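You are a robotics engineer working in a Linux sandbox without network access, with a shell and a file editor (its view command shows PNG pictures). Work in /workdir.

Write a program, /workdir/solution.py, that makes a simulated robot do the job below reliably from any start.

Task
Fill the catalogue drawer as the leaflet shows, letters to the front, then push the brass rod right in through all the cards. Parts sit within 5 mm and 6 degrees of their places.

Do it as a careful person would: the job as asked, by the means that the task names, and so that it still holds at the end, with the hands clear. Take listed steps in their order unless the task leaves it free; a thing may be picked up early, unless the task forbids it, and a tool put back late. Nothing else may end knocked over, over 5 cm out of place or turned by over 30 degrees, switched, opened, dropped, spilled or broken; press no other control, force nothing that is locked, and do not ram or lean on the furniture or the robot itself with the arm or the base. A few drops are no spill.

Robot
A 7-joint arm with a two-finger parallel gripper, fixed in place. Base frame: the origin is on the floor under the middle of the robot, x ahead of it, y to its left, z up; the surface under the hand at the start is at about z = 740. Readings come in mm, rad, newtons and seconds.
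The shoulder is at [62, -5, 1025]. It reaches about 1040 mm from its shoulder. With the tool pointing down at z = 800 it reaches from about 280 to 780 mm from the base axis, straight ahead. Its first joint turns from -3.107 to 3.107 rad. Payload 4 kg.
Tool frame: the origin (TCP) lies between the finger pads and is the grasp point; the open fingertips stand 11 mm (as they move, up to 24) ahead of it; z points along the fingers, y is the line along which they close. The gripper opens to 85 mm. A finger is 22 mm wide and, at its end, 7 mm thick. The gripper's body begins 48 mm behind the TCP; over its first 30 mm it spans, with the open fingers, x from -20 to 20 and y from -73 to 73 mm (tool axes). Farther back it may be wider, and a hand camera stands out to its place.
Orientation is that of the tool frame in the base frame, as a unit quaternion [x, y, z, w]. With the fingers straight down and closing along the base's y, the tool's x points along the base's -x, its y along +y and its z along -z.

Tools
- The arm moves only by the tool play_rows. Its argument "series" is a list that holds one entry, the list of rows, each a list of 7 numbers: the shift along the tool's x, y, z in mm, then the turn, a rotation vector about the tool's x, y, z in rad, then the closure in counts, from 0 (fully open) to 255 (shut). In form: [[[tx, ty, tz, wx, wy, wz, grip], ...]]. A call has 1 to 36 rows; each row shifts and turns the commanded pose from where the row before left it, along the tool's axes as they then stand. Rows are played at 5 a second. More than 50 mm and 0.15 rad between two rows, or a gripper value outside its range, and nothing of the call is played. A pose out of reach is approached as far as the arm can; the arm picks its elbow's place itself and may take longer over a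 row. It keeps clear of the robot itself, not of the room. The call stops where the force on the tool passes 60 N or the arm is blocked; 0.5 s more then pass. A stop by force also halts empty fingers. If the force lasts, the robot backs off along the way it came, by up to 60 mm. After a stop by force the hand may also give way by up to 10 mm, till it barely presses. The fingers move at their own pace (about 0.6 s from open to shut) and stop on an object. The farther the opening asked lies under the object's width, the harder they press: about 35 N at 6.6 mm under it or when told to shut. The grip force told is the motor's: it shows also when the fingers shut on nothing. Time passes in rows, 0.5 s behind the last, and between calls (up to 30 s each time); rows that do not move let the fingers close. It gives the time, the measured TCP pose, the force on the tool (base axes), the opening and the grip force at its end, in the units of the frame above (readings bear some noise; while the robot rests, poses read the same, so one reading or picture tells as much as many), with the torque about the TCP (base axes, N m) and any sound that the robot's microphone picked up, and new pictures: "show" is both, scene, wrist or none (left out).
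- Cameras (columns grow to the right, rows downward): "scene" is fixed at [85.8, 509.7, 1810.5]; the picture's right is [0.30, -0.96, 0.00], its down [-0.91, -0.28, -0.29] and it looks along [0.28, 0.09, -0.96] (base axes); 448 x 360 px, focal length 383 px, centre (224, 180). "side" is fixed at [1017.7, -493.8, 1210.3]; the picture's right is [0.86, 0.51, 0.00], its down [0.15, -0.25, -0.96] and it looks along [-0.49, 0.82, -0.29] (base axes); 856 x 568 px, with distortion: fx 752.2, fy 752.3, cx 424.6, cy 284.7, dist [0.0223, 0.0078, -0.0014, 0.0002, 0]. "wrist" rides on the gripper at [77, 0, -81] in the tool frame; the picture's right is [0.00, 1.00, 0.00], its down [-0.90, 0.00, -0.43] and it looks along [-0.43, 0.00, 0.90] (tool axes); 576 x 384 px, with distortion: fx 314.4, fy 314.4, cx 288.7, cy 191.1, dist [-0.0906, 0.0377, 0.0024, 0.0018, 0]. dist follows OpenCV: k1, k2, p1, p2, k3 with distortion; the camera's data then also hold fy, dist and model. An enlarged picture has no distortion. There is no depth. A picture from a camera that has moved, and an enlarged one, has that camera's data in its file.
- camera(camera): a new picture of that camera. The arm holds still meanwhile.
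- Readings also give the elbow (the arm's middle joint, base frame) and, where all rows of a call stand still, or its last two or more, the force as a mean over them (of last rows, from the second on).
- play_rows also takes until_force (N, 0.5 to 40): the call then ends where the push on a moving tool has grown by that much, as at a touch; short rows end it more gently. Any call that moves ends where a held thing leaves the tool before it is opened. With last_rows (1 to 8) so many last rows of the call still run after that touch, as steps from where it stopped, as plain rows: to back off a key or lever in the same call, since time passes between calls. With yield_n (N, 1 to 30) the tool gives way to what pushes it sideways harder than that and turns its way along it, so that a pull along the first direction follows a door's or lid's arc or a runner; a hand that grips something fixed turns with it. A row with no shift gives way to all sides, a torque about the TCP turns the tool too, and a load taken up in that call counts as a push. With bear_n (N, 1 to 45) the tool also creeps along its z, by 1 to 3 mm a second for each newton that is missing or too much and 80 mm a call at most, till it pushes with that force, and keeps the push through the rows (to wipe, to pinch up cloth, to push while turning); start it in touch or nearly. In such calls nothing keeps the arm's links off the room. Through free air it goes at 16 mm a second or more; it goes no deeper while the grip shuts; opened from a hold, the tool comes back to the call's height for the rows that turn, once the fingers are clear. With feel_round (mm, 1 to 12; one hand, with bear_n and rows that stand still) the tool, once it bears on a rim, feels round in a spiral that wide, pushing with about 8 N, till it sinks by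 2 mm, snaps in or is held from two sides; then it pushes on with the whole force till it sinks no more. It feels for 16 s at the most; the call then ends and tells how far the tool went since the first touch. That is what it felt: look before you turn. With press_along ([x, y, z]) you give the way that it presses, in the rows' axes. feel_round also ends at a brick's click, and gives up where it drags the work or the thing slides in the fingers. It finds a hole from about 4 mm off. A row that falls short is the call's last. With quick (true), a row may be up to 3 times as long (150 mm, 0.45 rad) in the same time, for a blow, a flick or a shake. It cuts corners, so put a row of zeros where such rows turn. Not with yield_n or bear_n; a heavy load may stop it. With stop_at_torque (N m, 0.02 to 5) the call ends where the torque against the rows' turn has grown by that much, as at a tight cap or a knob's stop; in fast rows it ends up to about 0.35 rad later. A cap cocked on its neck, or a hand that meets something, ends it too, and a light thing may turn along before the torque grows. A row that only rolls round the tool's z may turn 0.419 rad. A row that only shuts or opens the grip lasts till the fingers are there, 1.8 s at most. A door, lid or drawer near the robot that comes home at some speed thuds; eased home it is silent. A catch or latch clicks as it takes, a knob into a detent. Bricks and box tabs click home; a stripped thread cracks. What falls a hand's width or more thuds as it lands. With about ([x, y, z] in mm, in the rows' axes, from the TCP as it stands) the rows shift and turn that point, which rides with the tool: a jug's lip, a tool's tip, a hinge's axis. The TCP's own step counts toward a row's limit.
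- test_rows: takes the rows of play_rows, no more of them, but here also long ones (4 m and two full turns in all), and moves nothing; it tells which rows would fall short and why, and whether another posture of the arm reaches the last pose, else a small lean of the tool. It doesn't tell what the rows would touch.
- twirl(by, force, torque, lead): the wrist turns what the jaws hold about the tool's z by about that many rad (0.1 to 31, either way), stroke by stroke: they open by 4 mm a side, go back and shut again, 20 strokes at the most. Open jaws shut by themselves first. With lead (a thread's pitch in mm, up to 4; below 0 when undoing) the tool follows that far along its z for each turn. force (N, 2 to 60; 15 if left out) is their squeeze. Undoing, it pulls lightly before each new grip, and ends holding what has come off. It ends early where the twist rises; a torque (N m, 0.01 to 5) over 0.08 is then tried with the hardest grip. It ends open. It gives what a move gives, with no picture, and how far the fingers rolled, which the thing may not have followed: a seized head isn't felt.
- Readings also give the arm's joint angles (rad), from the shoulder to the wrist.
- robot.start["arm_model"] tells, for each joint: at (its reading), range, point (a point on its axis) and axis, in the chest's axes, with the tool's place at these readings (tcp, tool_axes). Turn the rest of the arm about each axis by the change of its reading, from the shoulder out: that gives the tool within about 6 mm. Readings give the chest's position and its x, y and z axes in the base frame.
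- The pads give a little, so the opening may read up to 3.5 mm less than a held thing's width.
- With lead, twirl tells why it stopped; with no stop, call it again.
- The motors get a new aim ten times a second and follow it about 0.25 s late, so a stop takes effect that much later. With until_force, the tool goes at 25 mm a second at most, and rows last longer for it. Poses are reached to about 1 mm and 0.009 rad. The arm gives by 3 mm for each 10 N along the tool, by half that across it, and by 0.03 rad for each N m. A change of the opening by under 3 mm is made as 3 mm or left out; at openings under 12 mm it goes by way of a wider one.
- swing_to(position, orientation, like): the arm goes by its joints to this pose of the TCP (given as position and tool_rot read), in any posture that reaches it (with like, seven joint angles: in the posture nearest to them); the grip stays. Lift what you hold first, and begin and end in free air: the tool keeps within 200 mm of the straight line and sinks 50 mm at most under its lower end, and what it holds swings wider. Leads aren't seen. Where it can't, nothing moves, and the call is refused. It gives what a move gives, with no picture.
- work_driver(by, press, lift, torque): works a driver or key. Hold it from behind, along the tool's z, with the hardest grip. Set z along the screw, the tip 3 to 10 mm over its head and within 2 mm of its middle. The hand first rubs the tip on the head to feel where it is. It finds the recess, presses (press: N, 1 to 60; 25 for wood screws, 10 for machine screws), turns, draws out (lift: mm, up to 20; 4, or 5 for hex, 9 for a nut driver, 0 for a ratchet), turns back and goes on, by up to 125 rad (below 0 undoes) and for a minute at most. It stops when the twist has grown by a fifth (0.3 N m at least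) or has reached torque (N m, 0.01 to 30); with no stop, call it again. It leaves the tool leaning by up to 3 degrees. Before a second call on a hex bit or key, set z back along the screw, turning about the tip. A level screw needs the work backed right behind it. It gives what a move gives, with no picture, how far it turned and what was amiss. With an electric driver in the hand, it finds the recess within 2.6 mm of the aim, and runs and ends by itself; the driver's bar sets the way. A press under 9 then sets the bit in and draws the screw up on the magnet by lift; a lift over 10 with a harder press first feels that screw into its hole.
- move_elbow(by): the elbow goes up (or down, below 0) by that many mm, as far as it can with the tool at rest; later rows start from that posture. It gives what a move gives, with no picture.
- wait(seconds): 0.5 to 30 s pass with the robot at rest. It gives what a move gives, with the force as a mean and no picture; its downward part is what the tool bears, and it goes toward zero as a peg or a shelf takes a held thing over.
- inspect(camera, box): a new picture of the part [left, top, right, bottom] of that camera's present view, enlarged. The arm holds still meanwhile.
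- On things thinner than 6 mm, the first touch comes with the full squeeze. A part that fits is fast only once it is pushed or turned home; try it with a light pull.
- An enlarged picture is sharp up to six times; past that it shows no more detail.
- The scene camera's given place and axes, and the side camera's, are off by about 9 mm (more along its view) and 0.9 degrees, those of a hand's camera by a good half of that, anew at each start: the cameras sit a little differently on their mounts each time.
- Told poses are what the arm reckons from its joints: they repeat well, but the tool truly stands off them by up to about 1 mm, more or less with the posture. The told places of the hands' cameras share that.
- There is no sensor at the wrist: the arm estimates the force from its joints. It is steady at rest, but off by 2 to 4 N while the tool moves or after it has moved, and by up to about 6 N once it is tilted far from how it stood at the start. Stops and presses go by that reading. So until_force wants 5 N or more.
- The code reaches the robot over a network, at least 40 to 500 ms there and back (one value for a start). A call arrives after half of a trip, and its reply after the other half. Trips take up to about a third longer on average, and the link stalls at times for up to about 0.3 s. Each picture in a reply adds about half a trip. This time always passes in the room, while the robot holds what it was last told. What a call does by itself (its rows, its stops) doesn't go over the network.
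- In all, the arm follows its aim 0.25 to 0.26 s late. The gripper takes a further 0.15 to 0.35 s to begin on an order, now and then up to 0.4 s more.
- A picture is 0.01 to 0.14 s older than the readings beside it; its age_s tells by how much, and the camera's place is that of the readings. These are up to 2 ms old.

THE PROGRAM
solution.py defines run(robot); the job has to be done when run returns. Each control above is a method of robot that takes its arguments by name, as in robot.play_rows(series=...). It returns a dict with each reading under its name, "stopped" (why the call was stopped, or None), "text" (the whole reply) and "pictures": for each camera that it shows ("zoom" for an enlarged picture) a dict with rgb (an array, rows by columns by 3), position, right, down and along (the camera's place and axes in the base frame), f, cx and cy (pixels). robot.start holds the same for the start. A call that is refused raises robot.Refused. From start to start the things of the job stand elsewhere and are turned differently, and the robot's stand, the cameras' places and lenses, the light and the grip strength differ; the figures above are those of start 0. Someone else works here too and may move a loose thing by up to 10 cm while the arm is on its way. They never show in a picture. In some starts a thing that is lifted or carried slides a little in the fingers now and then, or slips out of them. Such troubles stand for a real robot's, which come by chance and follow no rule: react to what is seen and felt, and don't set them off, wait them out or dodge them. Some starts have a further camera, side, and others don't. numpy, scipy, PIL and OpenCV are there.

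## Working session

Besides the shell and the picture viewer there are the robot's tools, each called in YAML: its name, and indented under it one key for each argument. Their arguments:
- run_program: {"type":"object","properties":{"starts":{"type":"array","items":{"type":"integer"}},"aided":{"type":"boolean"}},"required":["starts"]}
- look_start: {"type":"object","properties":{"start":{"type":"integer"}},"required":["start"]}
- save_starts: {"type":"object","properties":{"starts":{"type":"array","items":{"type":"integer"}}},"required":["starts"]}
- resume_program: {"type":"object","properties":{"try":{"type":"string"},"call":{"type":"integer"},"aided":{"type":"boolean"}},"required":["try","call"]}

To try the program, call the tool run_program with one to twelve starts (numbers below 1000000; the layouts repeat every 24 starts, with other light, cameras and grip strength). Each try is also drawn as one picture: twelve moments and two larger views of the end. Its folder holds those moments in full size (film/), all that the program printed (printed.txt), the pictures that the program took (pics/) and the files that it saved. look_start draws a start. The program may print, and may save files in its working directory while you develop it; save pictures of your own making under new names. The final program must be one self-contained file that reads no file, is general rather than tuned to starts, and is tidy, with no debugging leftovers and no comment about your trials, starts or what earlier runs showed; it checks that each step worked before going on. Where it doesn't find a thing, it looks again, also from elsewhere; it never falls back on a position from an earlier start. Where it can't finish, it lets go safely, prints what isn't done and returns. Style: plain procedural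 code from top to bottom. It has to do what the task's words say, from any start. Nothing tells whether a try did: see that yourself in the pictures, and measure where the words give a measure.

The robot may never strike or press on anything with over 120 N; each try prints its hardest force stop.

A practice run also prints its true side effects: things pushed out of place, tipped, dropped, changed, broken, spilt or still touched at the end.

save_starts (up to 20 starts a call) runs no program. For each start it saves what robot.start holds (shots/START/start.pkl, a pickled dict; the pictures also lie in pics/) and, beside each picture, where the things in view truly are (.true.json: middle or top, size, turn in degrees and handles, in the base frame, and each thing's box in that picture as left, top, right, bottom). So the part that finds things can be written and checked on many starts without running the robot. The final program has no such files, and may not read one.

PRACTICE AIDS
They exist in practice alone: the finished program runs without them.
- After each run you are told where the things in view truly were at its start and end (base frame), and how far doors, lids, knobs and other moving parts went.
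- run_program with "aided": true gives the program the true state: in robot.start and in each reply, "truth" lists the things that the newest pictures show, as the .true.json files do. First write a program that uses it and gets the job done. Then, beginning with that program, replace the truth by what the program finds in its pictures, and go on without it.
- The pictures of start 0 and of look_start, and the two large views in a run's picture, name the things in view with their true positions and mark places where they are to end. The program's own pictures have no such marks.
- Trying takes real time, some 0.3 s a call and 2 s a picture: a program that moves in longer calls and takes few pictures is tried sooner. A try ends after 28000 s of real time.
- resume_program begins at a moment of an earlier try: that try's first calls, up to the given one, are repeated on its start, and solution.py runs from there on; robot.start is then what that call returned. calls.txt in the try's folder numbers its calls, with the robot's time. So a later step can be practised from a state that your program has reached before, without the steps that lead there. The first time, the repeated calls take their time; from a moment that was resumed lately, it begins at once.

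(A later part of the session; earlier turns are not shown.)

```bash
cd /workdir && sed -n 1,520p solution.py
```

```text
"""Fill the card catalogue drawer as its leaflet shows and push the brass rod home.

Lengths are in mm and angles in degrees. A pose is a pair (R, p) in the base frame.
A thing's own frame has its origin in the middle of its underside, x along its
width, y towards its back and z up.
"""
from itertools import permutations

import cv2
import numpy as np
from scipy.spatial.transform import Rotation
from scipy.stats import theilslopes

TABLE = 740.0
BOARD, RAILS = TABLE + 12.0, TABLE + 32.0
CLEAR, SWING_CLEAR = TABLE + 140.0, TABLE + 175.0
SHOULDER = np.array([62.0, 0.0, 1025.0])
UPPER_ARM, FOREARM, WRIST_BACK = 420.8, 314.4, 309.5
ACROSS, BACK, UP = np.eye(3)
FINGERS_DOWN = np.diag([-1.0, 1.0, -1.0])
CAMERA_AT = np.array([77.0, 0.0, -81.0])
CAMERA_ALONG = np.array([-0.4305, 0.0, 0.9025])
CAMERA_FOOT = np.array([60.0, 0.0, -68.0])
CAMERA_LEAN = 25.5
SHUT = -10.0
CELL = 2.5
CHART_CELL, CHART_HALF = 4.0, 280

# Sets of views that cover the table: the bearing and distance of the spot looked at, the heading and the slant.
SURVEYS = ([(12, 480, -15, 25), (-32, 480, -15, 25), (-33, 570, 180, -20), (-4, 570, 180, -20), (25, 570, 180, -20)],
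           [(side, 600, 120, 8) for side in (25, -4, -33)], [(side, 720, 180, -25) for side in (-33, -4, 25)])

# A tint is (log red over green, log brightness, log blue over green).
PAPER, WOOD = (0.12, 0.0, -0.2), (0.34, 0.0, -0.52)

# The packs in the leaflet's order, from front to back: the place of the tab across the pack, and the tint.
PACKS = {"red": (-42.5, (1.0, -1.06, -0.36)), "yellow": (0.0, (0.27, -0.1, -1.22)),
         "green": (42.5, (-0.32, -0.42, -0.62)), "blue": (-42.5, (-0.24, -0.64, 0.3)),
         "pink": (0.0, (0.45, -0.26, 0.03)), "grey": (42.5, (0.11, -0.47, -0.08))}
PACK_THICK, PACK_HIGH, SLOT_PITCH = 22.0, 75.0, 75.0
FOLLOWER_THICK, FOLLOWER_HIGH = 30.0, 70.0
HALF_WIDE = 62.5

# The rod: half its length, where along it the knob and the knob's neck end, its slope when it lies flat,
# and its height over the board when it lies on its rests.
ROD_HALF, ROD_KNOB, ROD_NECK, ROD_SAG, ROD_RESTS = 108.5, -86.5, -78.5, 1.7, 16.0
ROD_HOME = ROD_HALF - ROD_NECK

# The drawer: outer and inner faces along y, and the heights of floor, rim and front.
FRONT_OUT, FRONT_IN, BACK_IN, BACK_OUT = -94.5, -80.5, 84.5, 94.5
FLOOR, RIM, FRONT_HIGH, HOLE_HIGH = 8.0, 50.0, 98.0, 19.0

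arm = {}                             # the latest readings and the commanded pose
things = {}                          # the poses of the things that rest
held = {}                            # the pose of the thing in the hand, in the tool's frame
stowed = []                          # what is in its final place
table = {"tried": [], "missed": []}  # charts of the table top, and the places and grips that did not work
mount = np.zeros(6)                  # the hand camera's shift and turn on its mount


class Trouble(Exception):
    """A step did not work and cannot be made good."""


# ---------------------------------------------------------------- geometry

def turn(axis, degrees):
    axis = np.eye(3)["xyz".index(axis)] if isinstance(axis, str) else axis / np.linalg.norm(axis)
    return Rotation.from_rotvec(axis * np.radians(degrees)).as_matrix()


def chain(a, b):
    """Pose b, which is given in the frame of pose a."""
    return a[0] @ b[0], a[0] @ b[1] + a[1]


def inverse(a):
    return a[0].T, -a[0].T @ a[1]


def at(pose, points):
    """Where points given in the pose's frame lie."""
    return np.asarray(points, float) @ pose[0].T + pose[1]


def local(pose, points):
    """The points in the pose's frame."""
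    return (np.asarray(points, float) - pose[1]) @ pose[0]


def raised(pose, by):
    return pose[0], pose[1] + by * UP


def shifted(pose, x=0.0, y=0.0, z=0.0):
    """The pose, moved along its own axes."""
    return pose[0], at(pose, [x, y, z])


def bearing(v):
    return np.degrees(np.arctan2(v[1], v[0]))


def azimuth(p):
    return bearing(p - SHOULDER)


def radius(p):
    return np.hypot(*(p[:2] - SHOULDER[:2]))


def nearest_angle(angle, to=0.0):
    return to + (angle - to + 180) % 360 - 180


def angle_between(Ra, Rb):
    return np.degrees(Rotation.from_matrix(Ra.T @ Rb).magnitude())


def same_place(a, b):
    return np.linalg.norm(a[1] - b[1]) < 15 and angle_between(a[0], b[0]) < 10


def hand_axes(heading, pitch=0.0):
    """Fingers down and the camera looking along the heading; pitch tips the fingers that way."""
    return turn("z", heading) @ turn("y", -pitch) @ FINGERS_DOWN


def lean_and_heading(R):
    """The hand's axes as a lean from straight down (a rotation vector) and a heading."""
    axis = np.cross(-UP, R[:, 2])
    size = np.linalg.norm(axis)
    lean = axis / max(size, 1e-9) * np.arctan2(size, -R[2, 2])
    return lean, bearing((Rotation.from_rotvec(-lean).as_matrix() @ R @ FINGERS_DOWN)[:, 0])


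def stretch(pose):
    """The distance of the wrist from the shoulder."""
    return np.linalg.norm(at(pose, [0, 0, -WRIST_BACK]) - SHOULDER)


def tip_ahead(width):
    """How far the fingertips stand ahead of the TCP at this opening."""
    return np.interp(width, [0, 22, 45, 65, 85], [24.4, 24.2, 22, 18, 11])


# ---------------------------------------------------------------- moving

def note(reply):
    """Keep the readings, and follow the commanded pose, which the arm meets only to about 1 mm."""
    pose = Rotation.from_quat(reply["tool_rot"]).as_matrix(), np.array(reply["position"], float)
    aim = arm.get("aim", pose)
    lost = reply["stopped"] or np.linalg.norm(aim[1] - pose[1]) > 4 or angle_between(aim[0], pose[0]) > 1.5
    share = 1.0 if lost else 0.25
    towards = Rotation.from_matrix(pose[0] @ aim[0].T).as_rotvec()
    arm["aim"] = Rotation.from_rotvec(share * towards).as_matrix() @ aim[0], aim[1] + share * (pose[1] - aim[1])
    arm.update(pose=pose, width=reply["width"], force=np.array(reply["wrist_force"]),
               joints=np.degrees(reply["joint angles"]), stopped=reply["stopped"])
    return reply


def path(poses, step, swing, about):
    """Close poses from the present aim through the given ones.

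    The point "about", in the tool's frame, goes in straight lines.
    """
    lean, heading = lean_and_heading(arm["aim"][0])
    p = at(arm["aim"], about)
    out = []
    for pose in poses:
        goal, (goal_lean, goal_heading) = at(pose, about), lean_and_heading(pose[0])
        goal_heading = nearest_angle(goal_heading, heading)
        sweep = np.degrees(np.linalg.norm(goal_lean - lean)) + abs(goal_heading - heading)
        length = np.linalg.norm(goal - p) + np.radians(sweep) * np.linalg.norm(about)
        count = int(np.ceil(max(length / step, sweep / swing) - 0.001))
        for t in np.arange(1, count + 1) / count:
            R = Rotation.from_rotvec(lean + t * (goal_lean - lean)).as_matrix()
            R = R @ hand_axes(heading + t * (goal_heading - heading))
            out.append((R, p + t * (goal - p) - R @ about))
        lean, heading, p = goal_lean, goal_heading, goal
    return out


def move(robot, *poses, width=None, step=40.0, swing=8.0, touch=None, about=(0, 0, 0)):
    """Move through the poses, at most step mm and swing degrees a row. True if it got there."""
    if width is not None:
        arm["grip"] = float(np.clip(255 * (1 - width / 85.3), 0, 255))
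    points = path(poses, step, swing, about) or [arm["aim"]]
    extra = {"until_force": touch} if touch else {}
    for first in range(0, len(points), 36):
        rows, last = [], arm["aim"]
        for point in points[first:first + 36]:
            R, shift = chain(inverse(last), point)
            rows.append([float(v) for v in (*shift, *Rotation.from_matrix(R).as_rotvec(), arm["grip"])])
            last = point
        reply = robot.play_rows(series=[rows], **extra)
        arm["aim"] = last
        note(reply)
        if arm["stopped"] or np.linalg.norm(arm["pose"][1] - last[1]) > 6:
            return False
    return True


def jaws(robot, width):
    """Set the opening with the arm at rest; returns the opening read."""
    arm["grip"] = float(np.clip(255 * (1 - width / 85.3), 0, 255))
    note(robot.play_rows(series=[[[0.0] * 6 + [arm["grip"]]] * 2]))
    return arm["width"]


def holding():
    return bool(held) and arm["width"] > 1.2


def dropped():
    return bool(held) and not holding()


def within_reach(pose):
    """The pose, drawn in towards the robot or pushed out as far as the arm's length asks."""
    R, p = pose
    outward = turn("z", azimuth(p))[:, 0]
    for _ in range(80):
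        if stretch((R, p)) < 275:
            p = p + 3 * outward + 2 * UP
        elif spare_reach((R, p)) < 2:
            p = p - 4 * outward
    return R, p


def overhead(pose, height=CLEAR):
    """The pose, raised until the hand and what it holds are above everything on the table."""
    points = np.vstack([finger_points(22), body_points(22), *(extent(name, held[name]) for name in held)])
    return within_reach(raised(pose, max(0.0, height - at(pose, points)[:, 2].min())))


def posture(pose):
    """The joint angles for this pose of the hand, with the elbow on top."""
    wrist = at(pose, [0, 0, -WRIST_BACK]) - SHOULDER
    far, side = np.linalg.norm(wrist), bearing(wrist)
    lift, drop = (np.degrees(np.arccos(np.clip((far ** 2 + near ** 2 - other ** 2) / (2 * far * near), -1, 1)))
                  for near, other in ((UPPER_ARM, FOREARM), (FOREARM, UPPER_ARM)))
    slope = np.degrees(np.arccos(wrist[2] / far)) + drop
    x, y, z = (turn("z", side) @ turn("y", slope)).T @ pose[0][:, 2]
    twist = bearing([x, y]) if x > -0.2 * abs(y) else bearing([-x, -y])
    bend = bearing([z, turn("z", twist)[:, 0] @ [x, y, 0]])
    rest = (turn("z", side) @ turn("y", slope) @ turn("z", twist) @ turn("y", bend)).T @ pose[0]
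    return np.array([side, slope - lift - drop, 0, lift + drop, -twist, bend, nearest_angle(180 - bearing(rest[:, 0]))])


def in_the_open(pose):
    """The pose, brought round and drawn in to where the hand has room on all sides."""
    about = turn("z", 0.7 * (table["bearing"] - posture(pose)[0]))
    drawn = min(1.0, 520 / radius(pose[1]))
    return overhead((about @ pose[0], SHOULDER + about @ (pose[1] - SHOULDER) * [drawn, drawn, 1]), SWING_CLEAR)


def swing_over(robot, pose, width):
    """Rise, and go by the joints to a pose high over the given one, or near it. This keeps the arm from winding up.

    A swing that twists the arm strays from the straight line, so it is made in the open.
    """
    ends = overhead(arm["aim"], SWING_CLEAR), overhead(pose, SWING_CLEAR)
    twisted = np.abs(posture(ends[1]) - arm["joints"])[[2, 4]].max() > 50
    for start, end in [ends, map(in_the_open, ends)][int(twisted):]:
        if not move(robot, ends[0], start, width=width) and arm["stopped"]:
            return
        try:
            reply = robot.swing_to(position=end[1].tolist(),
                                   orientation=Rotation.from_matrix(end[0]).as_quat().tolist(),
                                   like=np.radians(np.clip(posture(end), -174, 174)).tolist())
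        except robot.Refused:
            continue
        arm["aim"] = end
        note(reply)
        return


def travel(robot, goal, width=None):
    """Go up, across and down to the goal. True if it got there."""
    if width is not None and not same_place(arm["aim"], overhead(arm["aim"])):
        move(robot, overhead(arm["aim"]))
    change = np.abs(posture(overhead(goal)) - arm["joints"])
    gentle = held and change[6] < 150 and goal[0][:, 2] @ arm["aim"][0][:, 2] > 0.8
    for by_joints in (change.max() > 50 and not gentle, True):
        if by_joints and not dropped():
            swing_over(robot, goal, width)
        if not dropped() and move(robot, overhead(arm["aim"]), overhead(goal), goal, width=width):
            return True
    return False


# ---------------------------------------------------------------- shapes
# A shape has boxes (its solid parts), edges, rounds (start, end and the radius at each)
# and patches (points on a face, the face's outward normal, its tint and how loosely that holds).

def lattice(*values):
    """Every combination of the values, one to a row."""
    return np.array(np.meshgrid(*values), float).reshape(len(values), -1).T


def box_edges(box):
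    low, high = np.array(box[0::2], float), np.array(box[1::2], float)
    edges = []
    for axis in range(3):
        for corner in np.ndindex(2, 2, 2):
            if corner[axis] == 0:
                start = np.where(corner, high, low)
                edges.append((start, np.where(np.arange(3) == axis, high, start)))
    return edges


def drawer_shape():
    front = (-75.5, 75.5, FRONT_OUT, FRONT_IN, 0, FRONT_HIGH)
    boxes = [front, (-71.5, -63.5, FRONT_IN, BACK_OUT, 0, RIM), (63.5, 71.5, FRONT_IN, BACK_OUT, 0, RIM),
             (-71.5, 71.5, BACK_IN, BACK_OUT, 0, RIM), (-71.5, 71.5, FRONT_IN, BACK_OUT, 0, FLOOR)]
    edges = [edge for edge in box_edges(front) if edge[1][2] > 0]
    for x, y, z in ((71.5, BACK_OUT, RIM), (63.5, BACK_IN, RIM), (63.5, BACK_IN, FLOOR)):
        edges += [((-x, FRONT_IN, z), (-x, y, z)), ((x, FRONT_IN, z), (x, y, z)), ((-x, y, z), (x, y, z))]
    edges += [((x, BACK_OUT, 0), (x, BACK_OUT, RIM)) for x in (-71.5, 71.5)]
    edges.append(((-63.5, FRONT_IN, FLOOR), (63.5, FRONT_IN, FLOOR)))
    patches = [(lattice([x], [-50, 0, 50], [RIM]), UP, WOOD, 1) for x in (-67.5, 67.5)]
    patches.append((lattice([-50, 0, 50], [-87.5], [FRONT_HIGH]), UP, WOOD, 1))
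    return {"boxes": boxes, "edges": edges, "rounds": [], "patches": patches}


def pack_shape(tab, tint):
    body = (-HALF_WIDE, HALF_WIDE, -11, 11, 0, PACK_HIGH)
    edges = box_edges(body)
    for start, end in edges:
        if start[1] == end[1] == -11 and start[2] == PACK_HIGH:
            start[1] = end[1] = -9.8
    for x in (-41, -27, 27, 41):
        edges += [((x, -9.8, z), (x, 11, z)) for z in (0, PACK_HIGH)] + [((x, 11, 0), (x, 11, PACK_HIGH))]
    guide = np.add(tint, [0, -0.4, 0])
    patches = [(lattice([tab - 14, tab + 14], [y], [81, 86]), way * BACK, guide, 2)
               for y, way in ((-11, -1), (-9.8, 1))]
    for x, colour in ((-52, PAPER), (-34, tint), (0, PAPER), (34, tint), (52, PAPER)):
        patches += [(lattice([x - 2, x + 2], [-2, 2, 6], [PACK_HIGH]), UP, colour, 1),
                    (lattice([x - 2, x + 2], [-2, 2, 6], [0]), -UP, colour, 1),
                    (lattice([x], [11], [40, 50, 60]), BACK, colour, 1),
                    (lattice([x], [-11], [40, 50, 60]), -BACK, guide, 1)]
    return {"boxes": [body, (tab - 20, tab + 20, -11, -9.8, PACK_HIGH - 1, 91)], "edges": edges, "rounds": [],
            "patches": patches}


def follower_shape():
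    body = (-HALF_WIDE, HALF_WIDE, -15, 15, 0, FOLLOWER_HIGH)
    knob = [((0, 0, FOLLOWER_HIGH), (0, 0, 86), 7, 7), ((0, 0, 87), (0, 0, 99), 11, 11)]
    patches = [(lattice([x - 10, x + 10], [-6, 6], [FOLLOWER_HIGH]), UP, WOOD, 1) for x in (-40, 40)]
    for way in (-1, 1):
        patches += [(lattice([x - 10, x + 10], [15 * way], [25, 50]), way * BACK, WOOD, 1.2) for x in (-40, 40)]
        patches += [(lattice([-1, 1], [15 * way], [10, 12]), way * BACK, np.add(WOOD, [0.2, -1.1, -0.3]), 2.5),
                    (lattice([-2, 2], [11 * way], [91, 95]), way * BACK, WOOD, 1.2)]
    return {"boxes": [body, (-5, 5, -5, 5, FOLLOWER_HIGH, 86), (-7.5, 7.5, -7.5, 7.5, 86, 100)],
            "edges": box_edges(body), "rounds": knob, "patches": patches}


def rod_shape():
    """The rod's origin is on its axis, half way along; its tip lies towards y."""
    parts = ((-ROD_HALF, ROD_KNOB, 8, 8), (ROD_KNOB, ROD_NECK, 7.6, 5.7), (ROD_NECK, ROD_HALF - 6, 2.5, 2.5),
             (ROD_HALF - 6, ROD_HALF, 2.5, 0.5))
    return {"boxes": [(-5.5, 5.5, -ROD_HALF, ROD_KNOB, -5.5, 5.5), (-1.7, 1.7, ROD_KNOB, ROD_HALF - 5, -1.7, 1.7)],
            "edges": [((-3, y, z), (3, y, z)) for y, z in ((-ROD_HALF, 7.5), (ROD_NECK, 5.3))],
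            "rounds": [((0, a, 0), (0, b, 0), first, last) for a, b, first, last in parts], "patches": []}


def hand_boxes(width):
    """Boxes in the tool's frame that enclose the fingers and their links."""
    inner, tip = width / 2, tip_ahead(width)
    boxes = []
    for low, high, half, z0, z1 in ((inner - 1, inner + 14, 12.5, tip - 38, tip + 1.5),
                                    (min(inner, 8) - 2, inner + 31, 19, -60, tip - 36)):
        boxes += [(-half, half, low, high, z0, z1), (-half, half, -high, -low, z0, z1)]
    return boxes


SHAPES = {"drawer": drawer_shape(), "follower": follower_shape(), "rod": rod_shape()}
SHAPES.update({name: pack_shape(tab, tint) for name, (tab, tint) in PACKS.items()})


# ---------------------------------------------------------------- fitting shapes to pictures

def snap(robot, zoom=1.0, centre=None):
    """An undistorted picture from the hand camera, enlarged round a point if one is given."""
    wide, high = arm["frame"]
    half = np.array([wide, high]) / zoom / 2
    middle = np.array([wide, high]) / 2
    if centre is not None:
        x, y, z = local(arm["pose"], centre) - CAMERA_AT
        depth = np.array([x, y, z]) @ CAMERA_ALONG
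        middle = middle + arm["focal"] / depth * np.array([y, CAMERA_ALONG[0] * z - CAMERA_ALONG[2] * x])
    middle = np.clip(middle, half, [wide, high] - half)
    reply = robot.inspect(camera="wrist", box=[float(v) for v in (*(middle - half), *(middle + half))])
    return prepare(reply["pictures"]["zoom"], arm["pose"], arm["width"])


def prepare(shot, tool, width):
    u, _, v = np.linalg.svd(np.column_stack([shot["right"], shot["down"], shot["along"]]))
    return {"told": (u @ v, np.array(shot["position"], float)), "f": shot["f"], "tool": tool, "width": width,
            "carried": {name: chain(tool, pose) for name, pose in held.items()},
            "centre": np.array([shot["cx"], shot["cy"]]) - 0.5,
            "image": cv2.GaussianBlur(shot["rgb"].astype(np.float32), (0, 0), 0.7)}


def eye(picture):
    """The camera's pose, corrected for the way it sits on its mount."""
    return chain(picture["told"], (Rotation.from_rotvec(mount[3:]).as_matrix(), mount[:3]))


def project(picture, points):
    seen = local(eye(picture), points)
    return picture["centre"] + picture["f"] * seen[..., :2] / np.maximum(seen[..., 2:], 1.0)


def behind(origin, points, pose, boxes):
    """Which points are hidden from the origin by the boxes."""
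    origin, rays = local(pose, origin), (points - origin) @ pose[0]
    rays[np.abs(rays) < 1e-9] = 1e-9
    hidden = np.zeros(len(points), bool)
    for box in boxes:
        a, b = (np.array(box[0::2]) + 0.15 - origin) / rays, (np.array(box[1::2]) - 0.15 - origin) / rays
        enter, leave = np.minimum(a, b).max(1), np.maximum(a, b).min(1)
        hidden |= (enter < leave) & (enter < 1) & (leave > 0)
    return hidden


def visible(picture, points, scene, margin=6):
    """Which points are in the picture and hidden neither by the hand nor by a known thing."""
    origin, pixels = eye(picture)[1], project(picture, points)
    shown = (pixels > margin).all(1) & (pixels < np.array(picture["image"].shape[1::-1]) - margin).all(1)
    shown &= ~behind(origin, points, picture["tool"], hand_boxes(picture["width"]))
    for name, pose in {**picture["carried"], **scene}.items():
        shown &= ~behind(origin, points, pose, SHAPES[name]["boxes"])
    return shown


def outline(name, pose, origin, spacing=5.0, least=3):
    """Points along a thing's edges as seen from the origin, their directions and the numbers of their edges."""
    edges = list(SHAPES[name]["edges"])
    for start, end, first, last in SHAPES[name]["rounds"]:
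        side = np.cross(np.subtract(end, start), local(pose, origin) - start + 1e-3)
        side /= np.linalg.norm(side)
        edges += [(start + sign * first * side, end + sign * last * side) for sign in (1, -1)]
    start, end = np.array(edges, float).transpose(1, 0, 2)
    lengths = np.linalg.norm(end - start, axis=1)
    counts = np.maximum(least, (lengths / spacing).astype(int))
    numbers = np.repeat(np.arange(len(edges)), counts)
    shares = np.concatenate([(np.arange(count) + 0.8) / (count + 0.6) for count in counts])
    spans = (end - start)[numbers]
    return at(pose, start[numbers] + shares[:, None] * spans), spans / lengths[numbers, None] @ pose[0].T, numbers


def colours_at(picture, pixels):
    pixels = pixels.astype(np.float32)
    return cv2.remap(picture["image"], pixels[..., 0], pixels[..., 1], cv2.INTER_LINEAR,
                     borderMode=cv2.BORDER_REPLICATE)


def match_edges(picture, name, scene, reach):
    """For each visible edge point: how far across the picture's edge lies (pixels) and how clear it is."""
    origin = eye(picture)[1]
    points, ways, _ = outline(name, scene[name], origin, *((12.0, 8) if name in picture["carried"] else ()))
    shown = visible(picture, points, scene)
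    points, ways = points[shown], ways[shown]
    if len(points) < 4:
        return None
    pixels = project(picture, points)
    along = project(picture, points + ways) - pixels
    along /= np.linalg.norm(along, axis=1, keepdims=True) + 1e-9
    across = along[:, ::-1] * [-1, 1]
    scale = picture["f"] / np.linalg.norm(points - origin, axis=1)
    span = np.clip(reach * np.median(scale), 2.0, 40.0)
    steps = np.arange(-np.ceil(span) - 1.5, np.ceil(span) + 1.6, 0.5)
    line = pixels[:, None] + steps[None, :, None] * across[:, None]
    profile = np.mean([colours_at(picture, line + k * along[:, None]) for k in (-3, -1.5, 0, 1.5, 3)], axis=0)
    slope = np.linalg.norm(profile[:, 2:] - profile[:, :-2], axis=2)
    clear = slope / (np.linalg.norm(profile[:, 1:-1], axis=2) + 45)
    steps = steps[1:-1]
    peak = (slope[:, 1:-1] >= slope[:, :-2]) & (slope[:, 1:-1] >= slope[:, 2:])
    merit = np.sqrt(clear[:, 1:-1]) * peak * np.exp(-0.5 * (steps[1:-1] / span) ** 2)
    rows, best = np.arange(len(points)), merit.argmax(1) + 1
    before, top, after = slope[rows, best - 1], slope[rows, best], slope[rows, best + 1]
    offset = steps[best] + 0.5 * np.clip(0.5 * (before - after) / np.minimum(before - 2 * top + after, -1e-6), -1, 1)
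    weight = np.clip((clear[rows, best] - 0.012) / 0.05, 0, 1) * (merit.max(1) > 0)
    return {"points": points, "across": across, "offset": offset, "weight": weight, "scale": scale}


# How far a fit may shift (mm) and turn (rad) a thing, along and about x, y and z.
RESTING = np.array([20, 20, 1e-3, 1e-6, 1e-6, 0.2])
LEVEL = np.array([20, 20, 8, 1e-6, 1e-6, 0.2])
LOOSE = np.array([10, 10, 10, 0.15, 0.15, 0.15])
PINCHED = np.array([0.6, 0.8, 3, 0.005, 0.05, 0.005])
HELD_FAST = np.array([0.6, 0.8, 0.5, 0.005, 0.003, 0.005])
BY_KNOB = np.array([2.5, 0.8, 3, 0.03, 0.06, 0.05])
MOUNT_PLAY = np.array([5, 5, 9, 0.009, 0.009, 0.009])


def fit(pictures, scene, play, reaches=(4, 3, 2, 1.5, 1, 1), calibrate=False):
    """Move the things named in play, as far as their play allows, until their edges meet the pictures'.

    The poses in scene are updated. Returns for each thing the share of its visible
    edges that is met, and the number of points that meet.
    """
    names = list(play)
    size = 6 * len(names) + 6
    spread = np.concatenate([play[name] for name in names] + [MOUNT_PLAY if calibrate else MOUNT_PLAY * 1e-6])
    moved = np.concatenate([np.zeros(size - 6), mount * calibrate])
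    pads, met = shifted(pictures[0]["tool"], z=8), {}
    for reach in reaches:
        frames = {name: pads if name in pictures[0]["carried"] else (np.eye(3), scene[name][1]) for name in names}
        blocks, met = [], {name: [0.0, 1e-9] for name in names}
        for picture in pictures:
            R, origin = eye(picture)
            for index, name in enumerate(names):
                found = match_edges(picture, name, scene, reach)
                if found is None:
                    continue
                seen, across = (found["points"] - origin) @ R, found["across"]
                pull = np.column_stack([across, -(across * seen[:, :2]).sum(1) / seen[:, 2]])
```

```bash
cd /workdir && sed -n 521,1010p solution.py
```

```text
                pull *= picture["f"] / seen[:, 2:]
                outside = pull @ R.T
                slopes = np.zeros((len(seen), size))
                axes, pivot = frames[name]
                slopes[:, 6 * index:6 * index + 3] = outside @ axes
                slopes[:, 6 * index + 3:6 * index + 6] = np.cross(found["points"] - pivot, outside) @ axes
                slopes[:, -6:] = -np.column_stack([pull, np.cross(seen, pull)])
                blur = np.maximum(0.4, 0.3 * reach * found["scale"])
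                blocks.append((slopes, found["offset"], found["weight"], blur))
                close = np.abs(found["offset"]) < np.maximum(1.0, 0.8 * reach * found["scale"])
                met[name][0] += (found["weight"] * close).sum()
                met[name][1] += len(seen)
        if not blocks:
            break
        slopes, offset, weight, blur = (np.concatenate(part) for part in zip(*blocks))
        slopes, change = slopes * spread, np.zeros(size)
        for widen in (3, 2, 1, 1):
            trust = weight / (1 + ((offset - slopes @ change) / (widen * blur)) ** 2) / (3 * blur) ** 2
            change = np.linalg.solve(slopes.T @ (slopes * trust[:, None]) + np.eye(size),
                                     slopes.T @ (trust * offset) - moved / spread)
        change *= spread
        moved += change
        for index, name in enumerate(names):
            shift, twist = change[6 * index:6 * index + 6].reshape(2, 3)
            step = chain(frames[name], (Rotation.from_rotvec(twist).as_matrix(), shift))
            scene[name] = chain(step, chain(inverse(frames[name]), scene[name]))
        if calibrate:
            mount[:] += change[-6:]
    return {name: (round(float(count / total), 2), int(count)) for name, (count, total) in met.items()}


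def viewpoint(target, heading, slant, distance):
    """The hand's pose for a look at the target; slant is the view's angle from straight down, along the heading."""
    R = hand_axes(heading, slant - CAMERA_LEAN)
    return R, target - R @ (CAMERA_AT + distance * CAMERA_ALONG)


# ---------------------------------------------------------------- finding things

def edge_field(image, faint=0.04):
    """Each pixel's edge as a complex number: twice its direction as the angle, its clearness (0 to 1) as the size."""
    logs = np.log(image + 14)
    grey = logs.mean(2)
    tensor, power = 0, 0
    for layer in (0.55 * grey, logs[..., 0] - logs[..., 1], logs[..., 2] - logs[..., 1]):
        slope = cv2.Sobel(layer, cv2.CV_32F, 1, 0) / 8 + 1j * cv2.Sobel(layer, cv2.CV_32F, 0, 1) / 8
        tensor, power = tensor + slope ** 2, power + np.abs(slope) ** 2
    return (tensor / (power + faint ** 2)).astype(np.complex64)


def field_at(field, pixels):
    height, width = field.shape
    return field[np.clip(pixels[..., 1], 0, height - 1), np.clip(pixels[..., 0], 0, width - 1)]


def shift_search(pictures, name, scene, reach=21.0, swing=6.0):
    """Slide and turn a resting thing to where its edges meet the pictures' best."""
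    R, p = scene[name]
    shifts = np.arange(-reach, reach + 0.1, 1.5)
    shifts = np.stack(np.meshgrid(shifts, shifts, [0.0]), -1).reshape(-1, 3)
    angles = np.arange(-swing, swing + 0.1, 1.5)
    score = np.zeros((len(angles), len(shifts)))
    for picture in pictures:
        origin = eye(picture)[1]
        points, ways, _ = outline(name, (R, p), origin)
        shown = np.flatnonzero(visible(picture, points, scene))[::2]
        if len(shown) < 4:
            continue
        points, ways = points[shown], ways[shown]
        scale = picture["f"] / np.linalg.norm(p - origin)
        shrink = min(1.0, 1.1 / scale)
        field = edge_field(cv2.resize(picture["image"], None, fx=shrink, fy=shrink, interpolation=cv2.INTER_AREA))
        field = np.pad(field, 1)
        for index, angle in enumerate(angles):
            turned = at((turn("z", angle), p), points - p)
            along = project(picture, turned + ways @ turn("z", angle).T) - project(picture, turned)
            along = along[:, 0] + 1j * along[:, 1]
            pixels = ((project(picture, turned + shifts[:, None]) + 0.5) * shrink + 1).astype(int)
            score[index] -= (field_at(field, pixels) * np.conj(along / np.abs(along)) ** 2).real.sum(1)
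    index, best = np.unravel_index(score.argmax(), score.shape)
    if score.max() > 0:
        scene[name] = turn("z", angles[index]) @ R, p + shifts[best]


def tints(colours):
    logs = np.log(colours + 4.0)
    return logs - logs[..., 1:2] * [1, 0, 1]


def brassiness(colours):
    """Near 0 for the table, cork and wood, and up to 0.7 for brass."""
    red, _, blue = np.moveaxis(tints(colours), -1, 0)
    return np.clip(np.minimum(-blue - 1.3 * red, 0.8 * (red - blue - 0.4)), 0, 0.7)


def knob_contrast(picture, scene, slides):
    """By how much the knob is more like brass than what lies round it, with the rod slid along by these amounts.

    None if the knob is hidden.
    """
    sight = local(scene["rod"], eye(picture)[1]) + ROD_HALF * BACK
    end = -ROD_HALF - 7 * abs(sight[1]) / np.hypot(sight[0], sight[2])
    along, across = np.linspace(end + 0.5, ROD_KNOB, 12), np.arange(-6, 7, 2)
    parts = (lattice(across, along, [0]), lattice([-12], along, [0]), lattice([12], along, [0]),
             lattice(across, end - np.arange(0.5, 6), [0]))
    if not visible(picture, at(scene["rod"], parts[0]), without("rod", scene)).all():
        return None
    parts = [project(picture, at(scene["rod"], part + np.outer(slides, BACK)[:, None])) for part in parts]
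    knob, left, right, beyond = (brassiness(colours_at(picture, part)).mean(1) for part in parts)
    return knob - 0.6 * np.maximum(left, right) - 0.4 * beyond


def slide_to_knob(pictures, scene, slides):
    """Slide the rod along its length to where its knob shows best."""
    contrasts = [knob_contrast(picture, scene, slides) for picture in pictures]
    contrasts = [contrast for contrast in contrasts if contrast is not None]
    if contrasts:
        scene["rod"] = shifted(scene["rod"], y=slides[np.argmax(sum(contrasts))])


def unclipped(colours, expected):
    """The colours, with channels that are cut off at white raised to suit the other channels and the expected tints."""
    logs, cut = expected + expected[:, 1:2] * [1, 0, 1], colours > 250
    level = 0 if cut.all() else np.median((np.log(colours + 4.0) - logs)[~cut])
    return np.where(cut, np.maximum(colours, np.exp(level + logs) - 4.0), colours)


def colour_error(pictures, name, scene):
    """How ill the thing's colours suit the pictures: about 1 where they do, and 12 at worst."""
    errors = []
    if name == "rod":
        contrasts = [knob_contrast(picture, scene, [0]) for picture in pictures]
        errors = [1 + 11 * np.clip(1 - contrast[0] / 0.3, 0, 1) ** 2 for contrast in contrasts if contrast is not None]
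    for picture in pictures:
        patches = []
        for points, normal, tint, slack in SHAPES[name]["patches"]:
            points, normal = at(scene[name], points), scene[name][0] @ normal
            sight = eye(picture)[1] - points[0]
            if sight @ normal < 0.17 * np.linalg.norm(sight):
                continue
            shown = visible(picture, points + 0.3 * normal, scene)
            if shown.mean() >= 0.5:
                seen = np.median(colours_at(picture, project(picture, points[shown])[None])[0], axis=0)
                shade = 1 - normal[2]
                patches.append((seen, tint + shade * np.array([0.08, -0.55, -0.08]), slack * (1 + 0.7 * shade)))
        if len(patches) > 1:
            seen, expected, slacks = map(np.array, zip(*patches))
            rows = tints(unclipped(seen, expected)) - expected
            rows[:, 1] -= np.median(rows[slacks < 1.5 * slacks.min(), 1])
            shadow = np.interp(eye(picture)[1][2] - TABLE, [230, 300], [1, 0.1 if name in PACKS else 0.6])
            spread = np.array([0.1, 0.16, 0.11]) + shadow * np.array([0.06, 0.45, 0.07])
            errors += list(np.minimum(((rows / np.outer(slacks, spread)) ** 2).sum(1), 12))
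    return np.mean(errors) if errors else 12.0


def pack_like(pictures, pose, scene):
    """Which pack's colours suit the pictures best in this pose."""
    return min(PACKS, key=lambda name: colour_error(pictures, name, {**scene, name: pose}))


def lies(name, fallen):
    """The ways in which a thing may rest: its axes, and its origin's height over the table or a board."""
    if name == "drawer":
        return [(np.eye(3), 0.0)]
    if name == "rod":
        return [(np.eye(3), ROD_RESTS), (turn("x", -ROD_SAG), 5.2)][:1 + fallen]
    half = (FOLLOWER_THICK if name == "follower" else PACK_THICK) / 2
    ways = [(np.eye(3), 0.0), (turn("x", -90), half), (turn("x", 90), half),
            (turn("y", -90), HALF_WIDE), (turn("y", 90), HALF_WIDE)]
    return ways if fallen else ways[:2 if name == "follower" else 1]


def top_view(picture, corner, size, height, scene):
    """The picture laid flat on a level plane, CELL mm a pixel, and the part of it that the scene leaves open."""
    cells = np.stack([*np.meshgrid(*(corner[k] + CELL * np.arange(size) for k in (0, 1))),
                      np.full((size, size), height)], -1)
    scale = picture["f"] / (eye(picture)[1][2] - TABLE)
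    soft = {"image": cv2.GaussianBlur(picture["image"], (0, 0), 0.3 * CELL * scale)}
    sparse = cells[1::3, 1::3]
    shown = visible(picture, sparse.reshape(-1, 3), scene).reshape(sparse.shape[:2]).astype(np.uint8)
    shown = cv2.resize(cv2.erode(shown, None), (size, size), interpolation=cv2.INTER_NEAREST)
    return colours_at(soft, project(picture, cells)), shown > 0


def top_lines(name, pose):
    """A thing's level lines as seen from above: their points, and 1 along x or -1 along y."""
    points, _, numbers = outline(name, pose, 5000 * UP, 12)
    upper = ~behind(5000 * UP, points, pose, SHAPES[name]["boxes"]) & (points[:, 2] > 0.28 * points[:, 2].max())
    lines = [points[upper & (numbers == number)] for number in set(numbers[upper])]
    return [(line, 1 if np.ptp(line[:, 0]) > np.ptp(line[:, 1]) else -1) for line in lines
            if np.ptp(line[:, :2], axis=0).max() > 10]


def proposals(picture, name, lie, scene, count=14):
    """Poses in which the thing's upper edges, seen from above, lie on edges of the picture."""
    R, lift = lie
    lines = top_lines(name, (R, lift * UP))
    levels = [12 * round(line[0][:, 2].mean() / 12) for line in lines]
    view, camera = eye(picture)
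    reach = min(560.0, 1.2 * (camera[2] - TABLE))
    corner, size, pad = (camera + view[:, 2] * (camera[2] - TABLE))[:2] - reach, int(2 * reach / CELL), int(160 / CELL)
    fields, knobs = {}, np.zeros((size + 2 * pad,) * 2, np.float32)
    if name == "rod":
        image, shown = top_view(picture, corner, size, TABLE + 6 + lift, scene)
        knobs = np.pad(brassiness(image) * shown, pad)
        knobs = 25 * (cv2.GaussianBlur(knobs, (0, 0), 1.5) - cv2.GaussianBlur(knobs, (0, 0), 5))
    for level in set(levels):
        image, shown = top_view(picture, corner, size, TABLE + 6 + level, scene)
        field = (edge_field(image, 0.025) * shown).view(np.float32).reshape(size, size, 2)
        fields[level] = np.pad(cv2.GaussianBlur(field, (0, 0), 0.7), ((pad, pad), (pad, pad), (0, 0)))
    best, best_yaw = np.zeros((size, size), np.float32), np.zeros((size, size))
    for yaw in range(0, 360 if name in ("drawer", "rod") else 180, 2 if name == "rod" else 3):
        double = np.radians(2 * yaw)
        along = {level: field @ np.float32([-np.cos(double), -np.sin(double)]) for level, field in fields.items()}
        x, y, _ = np.round((ROD_KNOB - 11) / CELL * turn("z", yaw)[:, 1]).astype(int) + pad
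        score = knobs[y:y + size, x:x + size].copy()
        for (points, way), level in zip(lines, levels):
            offsets = np.round(points @ turn("z", yaw).T / CELL).astype(int) + pad
            total = sum(along[level][y:y + size, x:x + size] for x, y, _ in offsets)
            score += np.sqrt(np.maximum(way * total, 0))
        best_yaw[score > best] = yaw
        best = np.maximum(best, score)
    middle = R @ np.mean(np.reshape(SHAPES[name]["boxes"][0], (3, 2)), axis=1) * [1, 1, 0]
    found = []
    for _ in range(count):
        row, column = np.unravel_index(best.argmax(), best.shape)
        about = turn("z", best_yaw[row, column])
        place = np.r_[corner + CELL * np.array([column, row]), TABLE + 6 + lift]
        found.append((about @ R, place))
        if name not in ("drawer", "rod"):
            found.append((turn("z", 180) @ about @ R, place + 2 * about @ middle))
        cv2.circle(best, (int(column), int(row)), int(18 / CELL), 0, -1)
    return found


def merit(pictures, name, scene, play, reaches, strict=0.07):
    """Fit the thing to the pictures and rate the result: over 0.4 for the real thing. Strict weighs the colours."""
    share, count = fit(pictures, scene, {name: play}, reaches)[name]
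    if name == "rod":
        slide_to_knob(pictures, scene, np.arange(-15, 15.1, 0.5))
    return share * count / (count + 12) - strict * colour_error(pictures, name, scene)


def glimpses(pictures, name, scene, fallen=False):
    """Poses that single pictures suggest, as (merit, pose, lift, picture), the likeliest first."""
    found = []
    for picture in pictures:
        for index, lie in enumerate(lies(name, fallen)):
            kind = ("red" if name in PACKS else name), index
            if kind not in picture:
                picture[kind] = proposals(picture, kind[0], lie, scene)
            for pose in picture[kind]:
                trial = {**scene, name: pose}
                if name == "rod":
                    slide_to_knob([picture], trial, np.arange(-15, 15.1))
                if on_table(pose[1]) and colour_error([picture], name, trial) < 7:
                    worth = merit([picture], name, trial, LEVEL, (4, 3, 2, 1.5, 1))
                    found.append((worth, trial[name], lie[1], picture))
    return sorted(found, key=lambda item: -item[0])


def along_sight(picture, pose, height):
    """The pose, moved along the camera's line of sight to this height."""
    sight = pose[1] - eye(picture)[1]
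    return pose[0], pose[1] + sight * (height - pose[1][2]) / sight[2]


def settled(name, picture, pose, lift):
    """The poses, along the camera's line of sight, in which the glimpsed thing would rest on something."""
    grounds = (TABLE,) if name == "drawer" else (BOARD,) if name == "rod" and lift > 10 else (TABLE, BOARD)
    if "drawer" in things and (np.abs(local(things["drawer"], pose[1])[:2]) < [40, 90]).all() and name != "rod":
        grounds = TABLE + FLOOR, TABLE + RIM
    return [along_sight(picture, pose, ground + lift) for ground in grounds]


def candidates(pictures, name, scene, fallen=False):
    """Poses that all the pictures bear out, as (merit, pose), the likeliest first.

    A pack is also tried in the board's slots next to the known ones, since a pale pack may show few edges.
    """
    found, seen = [], []
    for _, pose, lift, picture in glimpses(pictures, name, scene, fallen):
        if len(seen) == 8 or any(same_place(pose, other) for other in seen):
            continue
        seen.append(pose)
        results = []
        for start in settled(name, picture, pose, lift):
            trial = {**scene, name: start}
            results.append((merit(pictures, name, trial, RESTING, (4, 3, 2, 1.5, 1)), trial[name]))
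        found.append(max(results, key=lambda item: item[0]))
    packs = [pose for other, pose in scene.items() if other in PACKS and name in PACKS]
    for slot in (shifted(pose, y=y) for pose in packs for y in (-SLOT_PITCH, SLOT_PITCH)):
        trial = {**scene, name: slot}
        if not any(same_place(slot, pose) for pose in packs) and colour_error(pictures, name, trial) < 5:
            found.append((merit(pictures, name, trial, RESTING, (3, 2, 1.5, 1)), trial[name]))
    return sorted(found, key=lambda item: -item[0])


def new_edges(picture, scene):
    """The picture's edge field without the edges of the known things, with an empty border."""
    known = np.zeros(picture["image"].shape[:2], np.uint8)
    for name, pose in scene.items():
        points = outline(name, pose, eye(picture)[1], 1.0)[0]
        columns, rows = np.round(project(picture, points[visible(picture, points, scene)])).astype(int).T
        known[rows, columns] = 1
    return np.pad(edge_field(picture["image"]) * (cv2.dilate(known, None) == 0), 1)


def support(picture, starts, ends):
    """For many lines in space: how well the picture's new edges follow each, from 0 to 1."""
    first, last = project(picture, starts), project(picture, ends)
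    pixels = (first + np.multiply.outer(np.linspace(0.1, 0.9, 7), last - first) + 1.5).astype(int)
    way = np.angle((last - first) @ [1, 1j])
    return np.maximum(-(field_at(picture["field"], pixels).mean(0) * np.exp(-2j * way)).real, 0)


def space_lines(pictures, scene, lowest):
    """Straight edges in space that all the pictures bear out and that belong to nothing known, the best first."""
    heights, found = TABLE + lattice(range(0, 190, 3), range(0, 190, 3)), []
    for picture in pictures:
        R, origin = eye(picture)
        for ends in cv2.createLineSegmentDetector().detect(np.uint8(picture["image"].mean(2)))[0].reshape(-1, 2, 2):
            if np.linalg.norm(ends[1] - ends[0]) < 20:
                continue
            rays = np.column_stack([(ends - picture["centre"]) / picture["f"], [1, 1]]) @ R.T
            lines = origin + rays * ((heights - origin[2]) / rays[:, 2])[..., None]
            scores = sum(np.sqrt(support(other, lines[:, 0], lines[:, 1])) for other in pictures)
            line = lines[scores.argmax()]
            middle = line.mean(0)
            known = any((np.abs(local(pose, middle) - np.mean(box, 1)) < np.ptp(box, 1) / 2 + 3).all()
                        for name, pose in scene.items() for box in np.reshape(SHAPES[name]["boxes"], (-1, 3, 2)))
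            if not known and middle[2] > lowest and table["relief"][cell_of(middle)] < TABLE + 45:
                found.append((scores.max() ** 4 * np.linalg.norm(line[1] - line[0]) ** 0.5, line))
    return [line for _, line in sorted(found, key=lambda item: -item[0])]


def axes_along(line):
    """Axes with y along the line and x level."""
    way = line[1] - line[0]
    return turn("z", bearing(way) - 90) @ turn("x", bearing([np.hypot(*way[:2]), way[2]]))


def box_on(pictures, line, size):
    """Of the boxes of this size that have the line on an edge, the one that suits the pictures best.

    Returns its score, its axes and its middle.
    """
    frames = axes_along(line) @ Rotation.from_rotvec(np.outer(np.radians(np.arange(0, 360, 5)), BACK)).as_matrix()
    edges = np.array(box_edges(np.outer(size, [-0.5, 0.5]).ravel()))
    middles, weights = edges.mean(1), np.linalg.norm(edges[:, 1] - edges[:, 0], axis=1) ** 0.5
    best = 0, None, None
    for order in permutations(range(3)):
        spans, R = size[list(order)], frames[:, :, np.argsort(order)]
        R = R * np.linalg.det(R[0])
        for slide in np.arange(2, np.linalg.norm(line[1] - line[0]) - spans[1] - 6, -4):
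            centres = line[0] + frames @ (spans / 2 + slide * BACK)
            ends = centres[:, None, None] + np.einsum("nij,ekj->neki", R, edges)
            scores = 0
            for picture in pictures:
                sight = np.einsum("ni,nij->nj", eye(picture)[1] - centres, R)
                facing = (middles * sight[:, None] > middles ** 2).any(2)
                scores += (support(picture, ends[:, :, 0], ends[:, :, 1]) * facing) @ weights
            scores *= ends[..., 2].min((1, 2)) > TABLE - 5
            if scores.max() > best[0]:
                best = scores.max(), R[scores.argmax()], centres[scores.argmax()]
    return best


def tumbled(pictures, name, scene):
    """Poses, however tilted, that all the pictures bear out, as (merit, pose), the likeliest first."""
    pictures, starts, found = [{**picture, "field": new_edges(picture, scene)} for picture in pictures], [], []
    if name == "rod":
        for line in space_lines(pictures, scene, TABLE)[:60]:
            for ends in (line, line[::-1]):
                trial = {**scene, name: (axes_along(ends), line.mean(0))}
                slide_to_knob(pictures, trial, np.arange(-110, 90))
                starts.append(trial[name])
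    else:
        size = np.ptp(np.reshape(SHAPES[name]["boxes"][0], (3, 2)), 1)
        boxes = [box_on(pictures, line, size) for line in space_lines(pictures, scene, TABLE + 18)[:50]]
        for score, R, centre in sorted(boxes, key=lambda box: -box[0])[:14]:
            starts += [shifted((R * signs, centre), z=-size[2] / 2)
                       for signs in ([1, 1, 1], [1, -1, -1], [-1, 1, -1], [-1, -1, 1]) if score]
    for start in starts:
        trial = {**scene, name: start}
        if start[0][2, 2] > -0.45 and colour_error(pictures, name, trial) < 8:
            worth = merit(pictures, name, trial, LOOSE, (4, 3, 2, 1.5, 1, 1))
            R, p = trial[name]
            found.append((worth, (axes_along([p, p + R[:, 1]]) if name == "rod" else R, p)))
    return sorted(found, key=lambda item: -item[0])


# ---------------------------------------------------------------- the table top

def cell_of(points):
    """Row and column of the chart's cell under each point."""
    cells = np.clip(np.round((points[..., :2] - SHOULDER[:2]) / CHART_CELL).astype(int) + CHART_HALF, 0, 2 * CHART_HALF)
    return cells[..., 1], cells[..., 0]


def paint(chart, points, value):
    """Fill the outline of the points, as seen from above."""
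    cv2.fillConvexPoly(chart, cv2.convexHull(np.int32(np.column_stack(cell_of(points)[::-1]))), float(value))


def corners(box, pose):
    return at(pose, lattice(box[0:2], box[2:4], box[4:6]))


def extent(name, pose):
    return np.vstack([corners(box, pose) for box in SHAPES[name]["boxes"]])


def distance_from(mask):
    return cv2.distanceTransform((~mask).astype(np.uint8), cv2.DIST_L2, 5) * CHART_CELL


def shrunk(mask, size):
    """The mask without those parts that are too narrow for a disc of this radius."""
    return distance_from(distance_from(~mask) > size) <= size


def inside_outline(mask):
    filled = np.zeros(mask.shape, np.uint8)
    return cv2.fillConvexPoly(filled, cv2.convexHull(cv2.findNonZero(mask.astype(np.uint8))), 1) > 0


def largest_part(mask):
    _, labels, sizes, _ = cv2.connectedComponentsWithStats(mask.astype(np.uint8), connectivity=4)
    return labels == 1 + np.argmax(np.r_[sizes[1:, cv2.CC_STAT_AREA], 0])


def chart_table(pictures):
    """Chart the bare green top, the low things on it, the leaflet and the limits of the room."""
    steps = CHART_CELL * np.arange(-CHART_HALF, CHART_HALF + 1)
    cells = lattice(SHOULDER[0] + steps, SHOULDER[1] + steps, [TABLE])
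    shape = (len(steps), len(steps))
    warmth = np.full(shape, np.inf)
    for picture in pictures:
        tint = tints(colours_at(picture, project(picture, cells).reshape(*shape, 2)))
        shown = visible(picture, cells, things).reshape(shape)
        warmth[shown] = np.minimum(warmth, tint @ [1, 0, 0.35] + (tint[..., 1] > 5.48))[shown]
    seen = np.isfinite(warmth)
    round_drawer = warmth[cell_of(at(things["drawer"], lattice([-95, -88, 88, 95], range(-90, 90, 10), [0])))]
    green = warmth < np.percentile(np.minimum(round_drawer, 9), 35) + 0.075
    under, boards = np.zeros(shape, np.uint8), np.zeros(shape, np.uint8)
    for name, pose in things.items():
        points = extent(name, pose)
        if points[:, 2].min() < TABLE + 3:
            paint(under, points, 1)
        elif name in PACKS:
            paint(boards, corners((-170, 170, -48, 48, 0, 0), pose), 1)
    green = shrunk(green, 5)
    beside = (distance_from(under > 0) < 10) | (~seen & (distance_from(under > 0) < 40) & (boards == 0))
    free = largest_part(~shrunk(~(green | beside), 11))
    top = inside_outline(free & green)
    leaflet = largest_part(seen & ~free & (boards == 0) & (distance_from(~top) > 20))
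    leaflet = inside_outline(leaflet | (seen & ~free & (distance_from(leaflet) < 20)))
    far = np.hypot(*np.meshgrid(steps, steps))
    front = cells[(top & (far < far[top].min() + 12)).ravel()].mean(0) - SHOULDER
    room = np.zeros(shape, np.uint8)
    edge = cells[(distance_from(top) < 25).ravel()]
    paint(room, np.vstack([edge, edge - front]), 1)
    room = (room > 0) | (far < 450)
    relief = np.where(free, TABLE, RAILS) + np.minimum(2.5 * distance_from(~leaflet), 260)
    table.update(top=distance_from(top) < 40, free=free, clutter=shrunk(top & ~free, 11),
                 relief=np.where(room, relief, 3000).astype(np.float32))


def on_table(place):
    return "top" not in table or table["top"][cell_of(place)]


def relief_with(scene):
    """The height of the table and of the things on it, each a little enlarged."""
    relief = table["relief"].copy()
    parts = [corners(box, pose) for name, pose in scene.items() for box in SHAPES[name]["boxes"]]
    for points in sorted(parts, key=lambda points: points[:, 2].max()):
        paint(relief, points, points[:, 2].max())
    return cv2.dilate(np.maximum(relief, table["relief"]), None)


def reliefs_with(scene):
    """The relief for the hand's body, and that for its fingers, which may feel their way between a board's rails."""
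    relief = relief_with(scene)
    return relief, np.where(relief == RAILS, BOARD, relief)


def finger_points(width):
    inner, tip = width / 2, tip_ahead(width)
```

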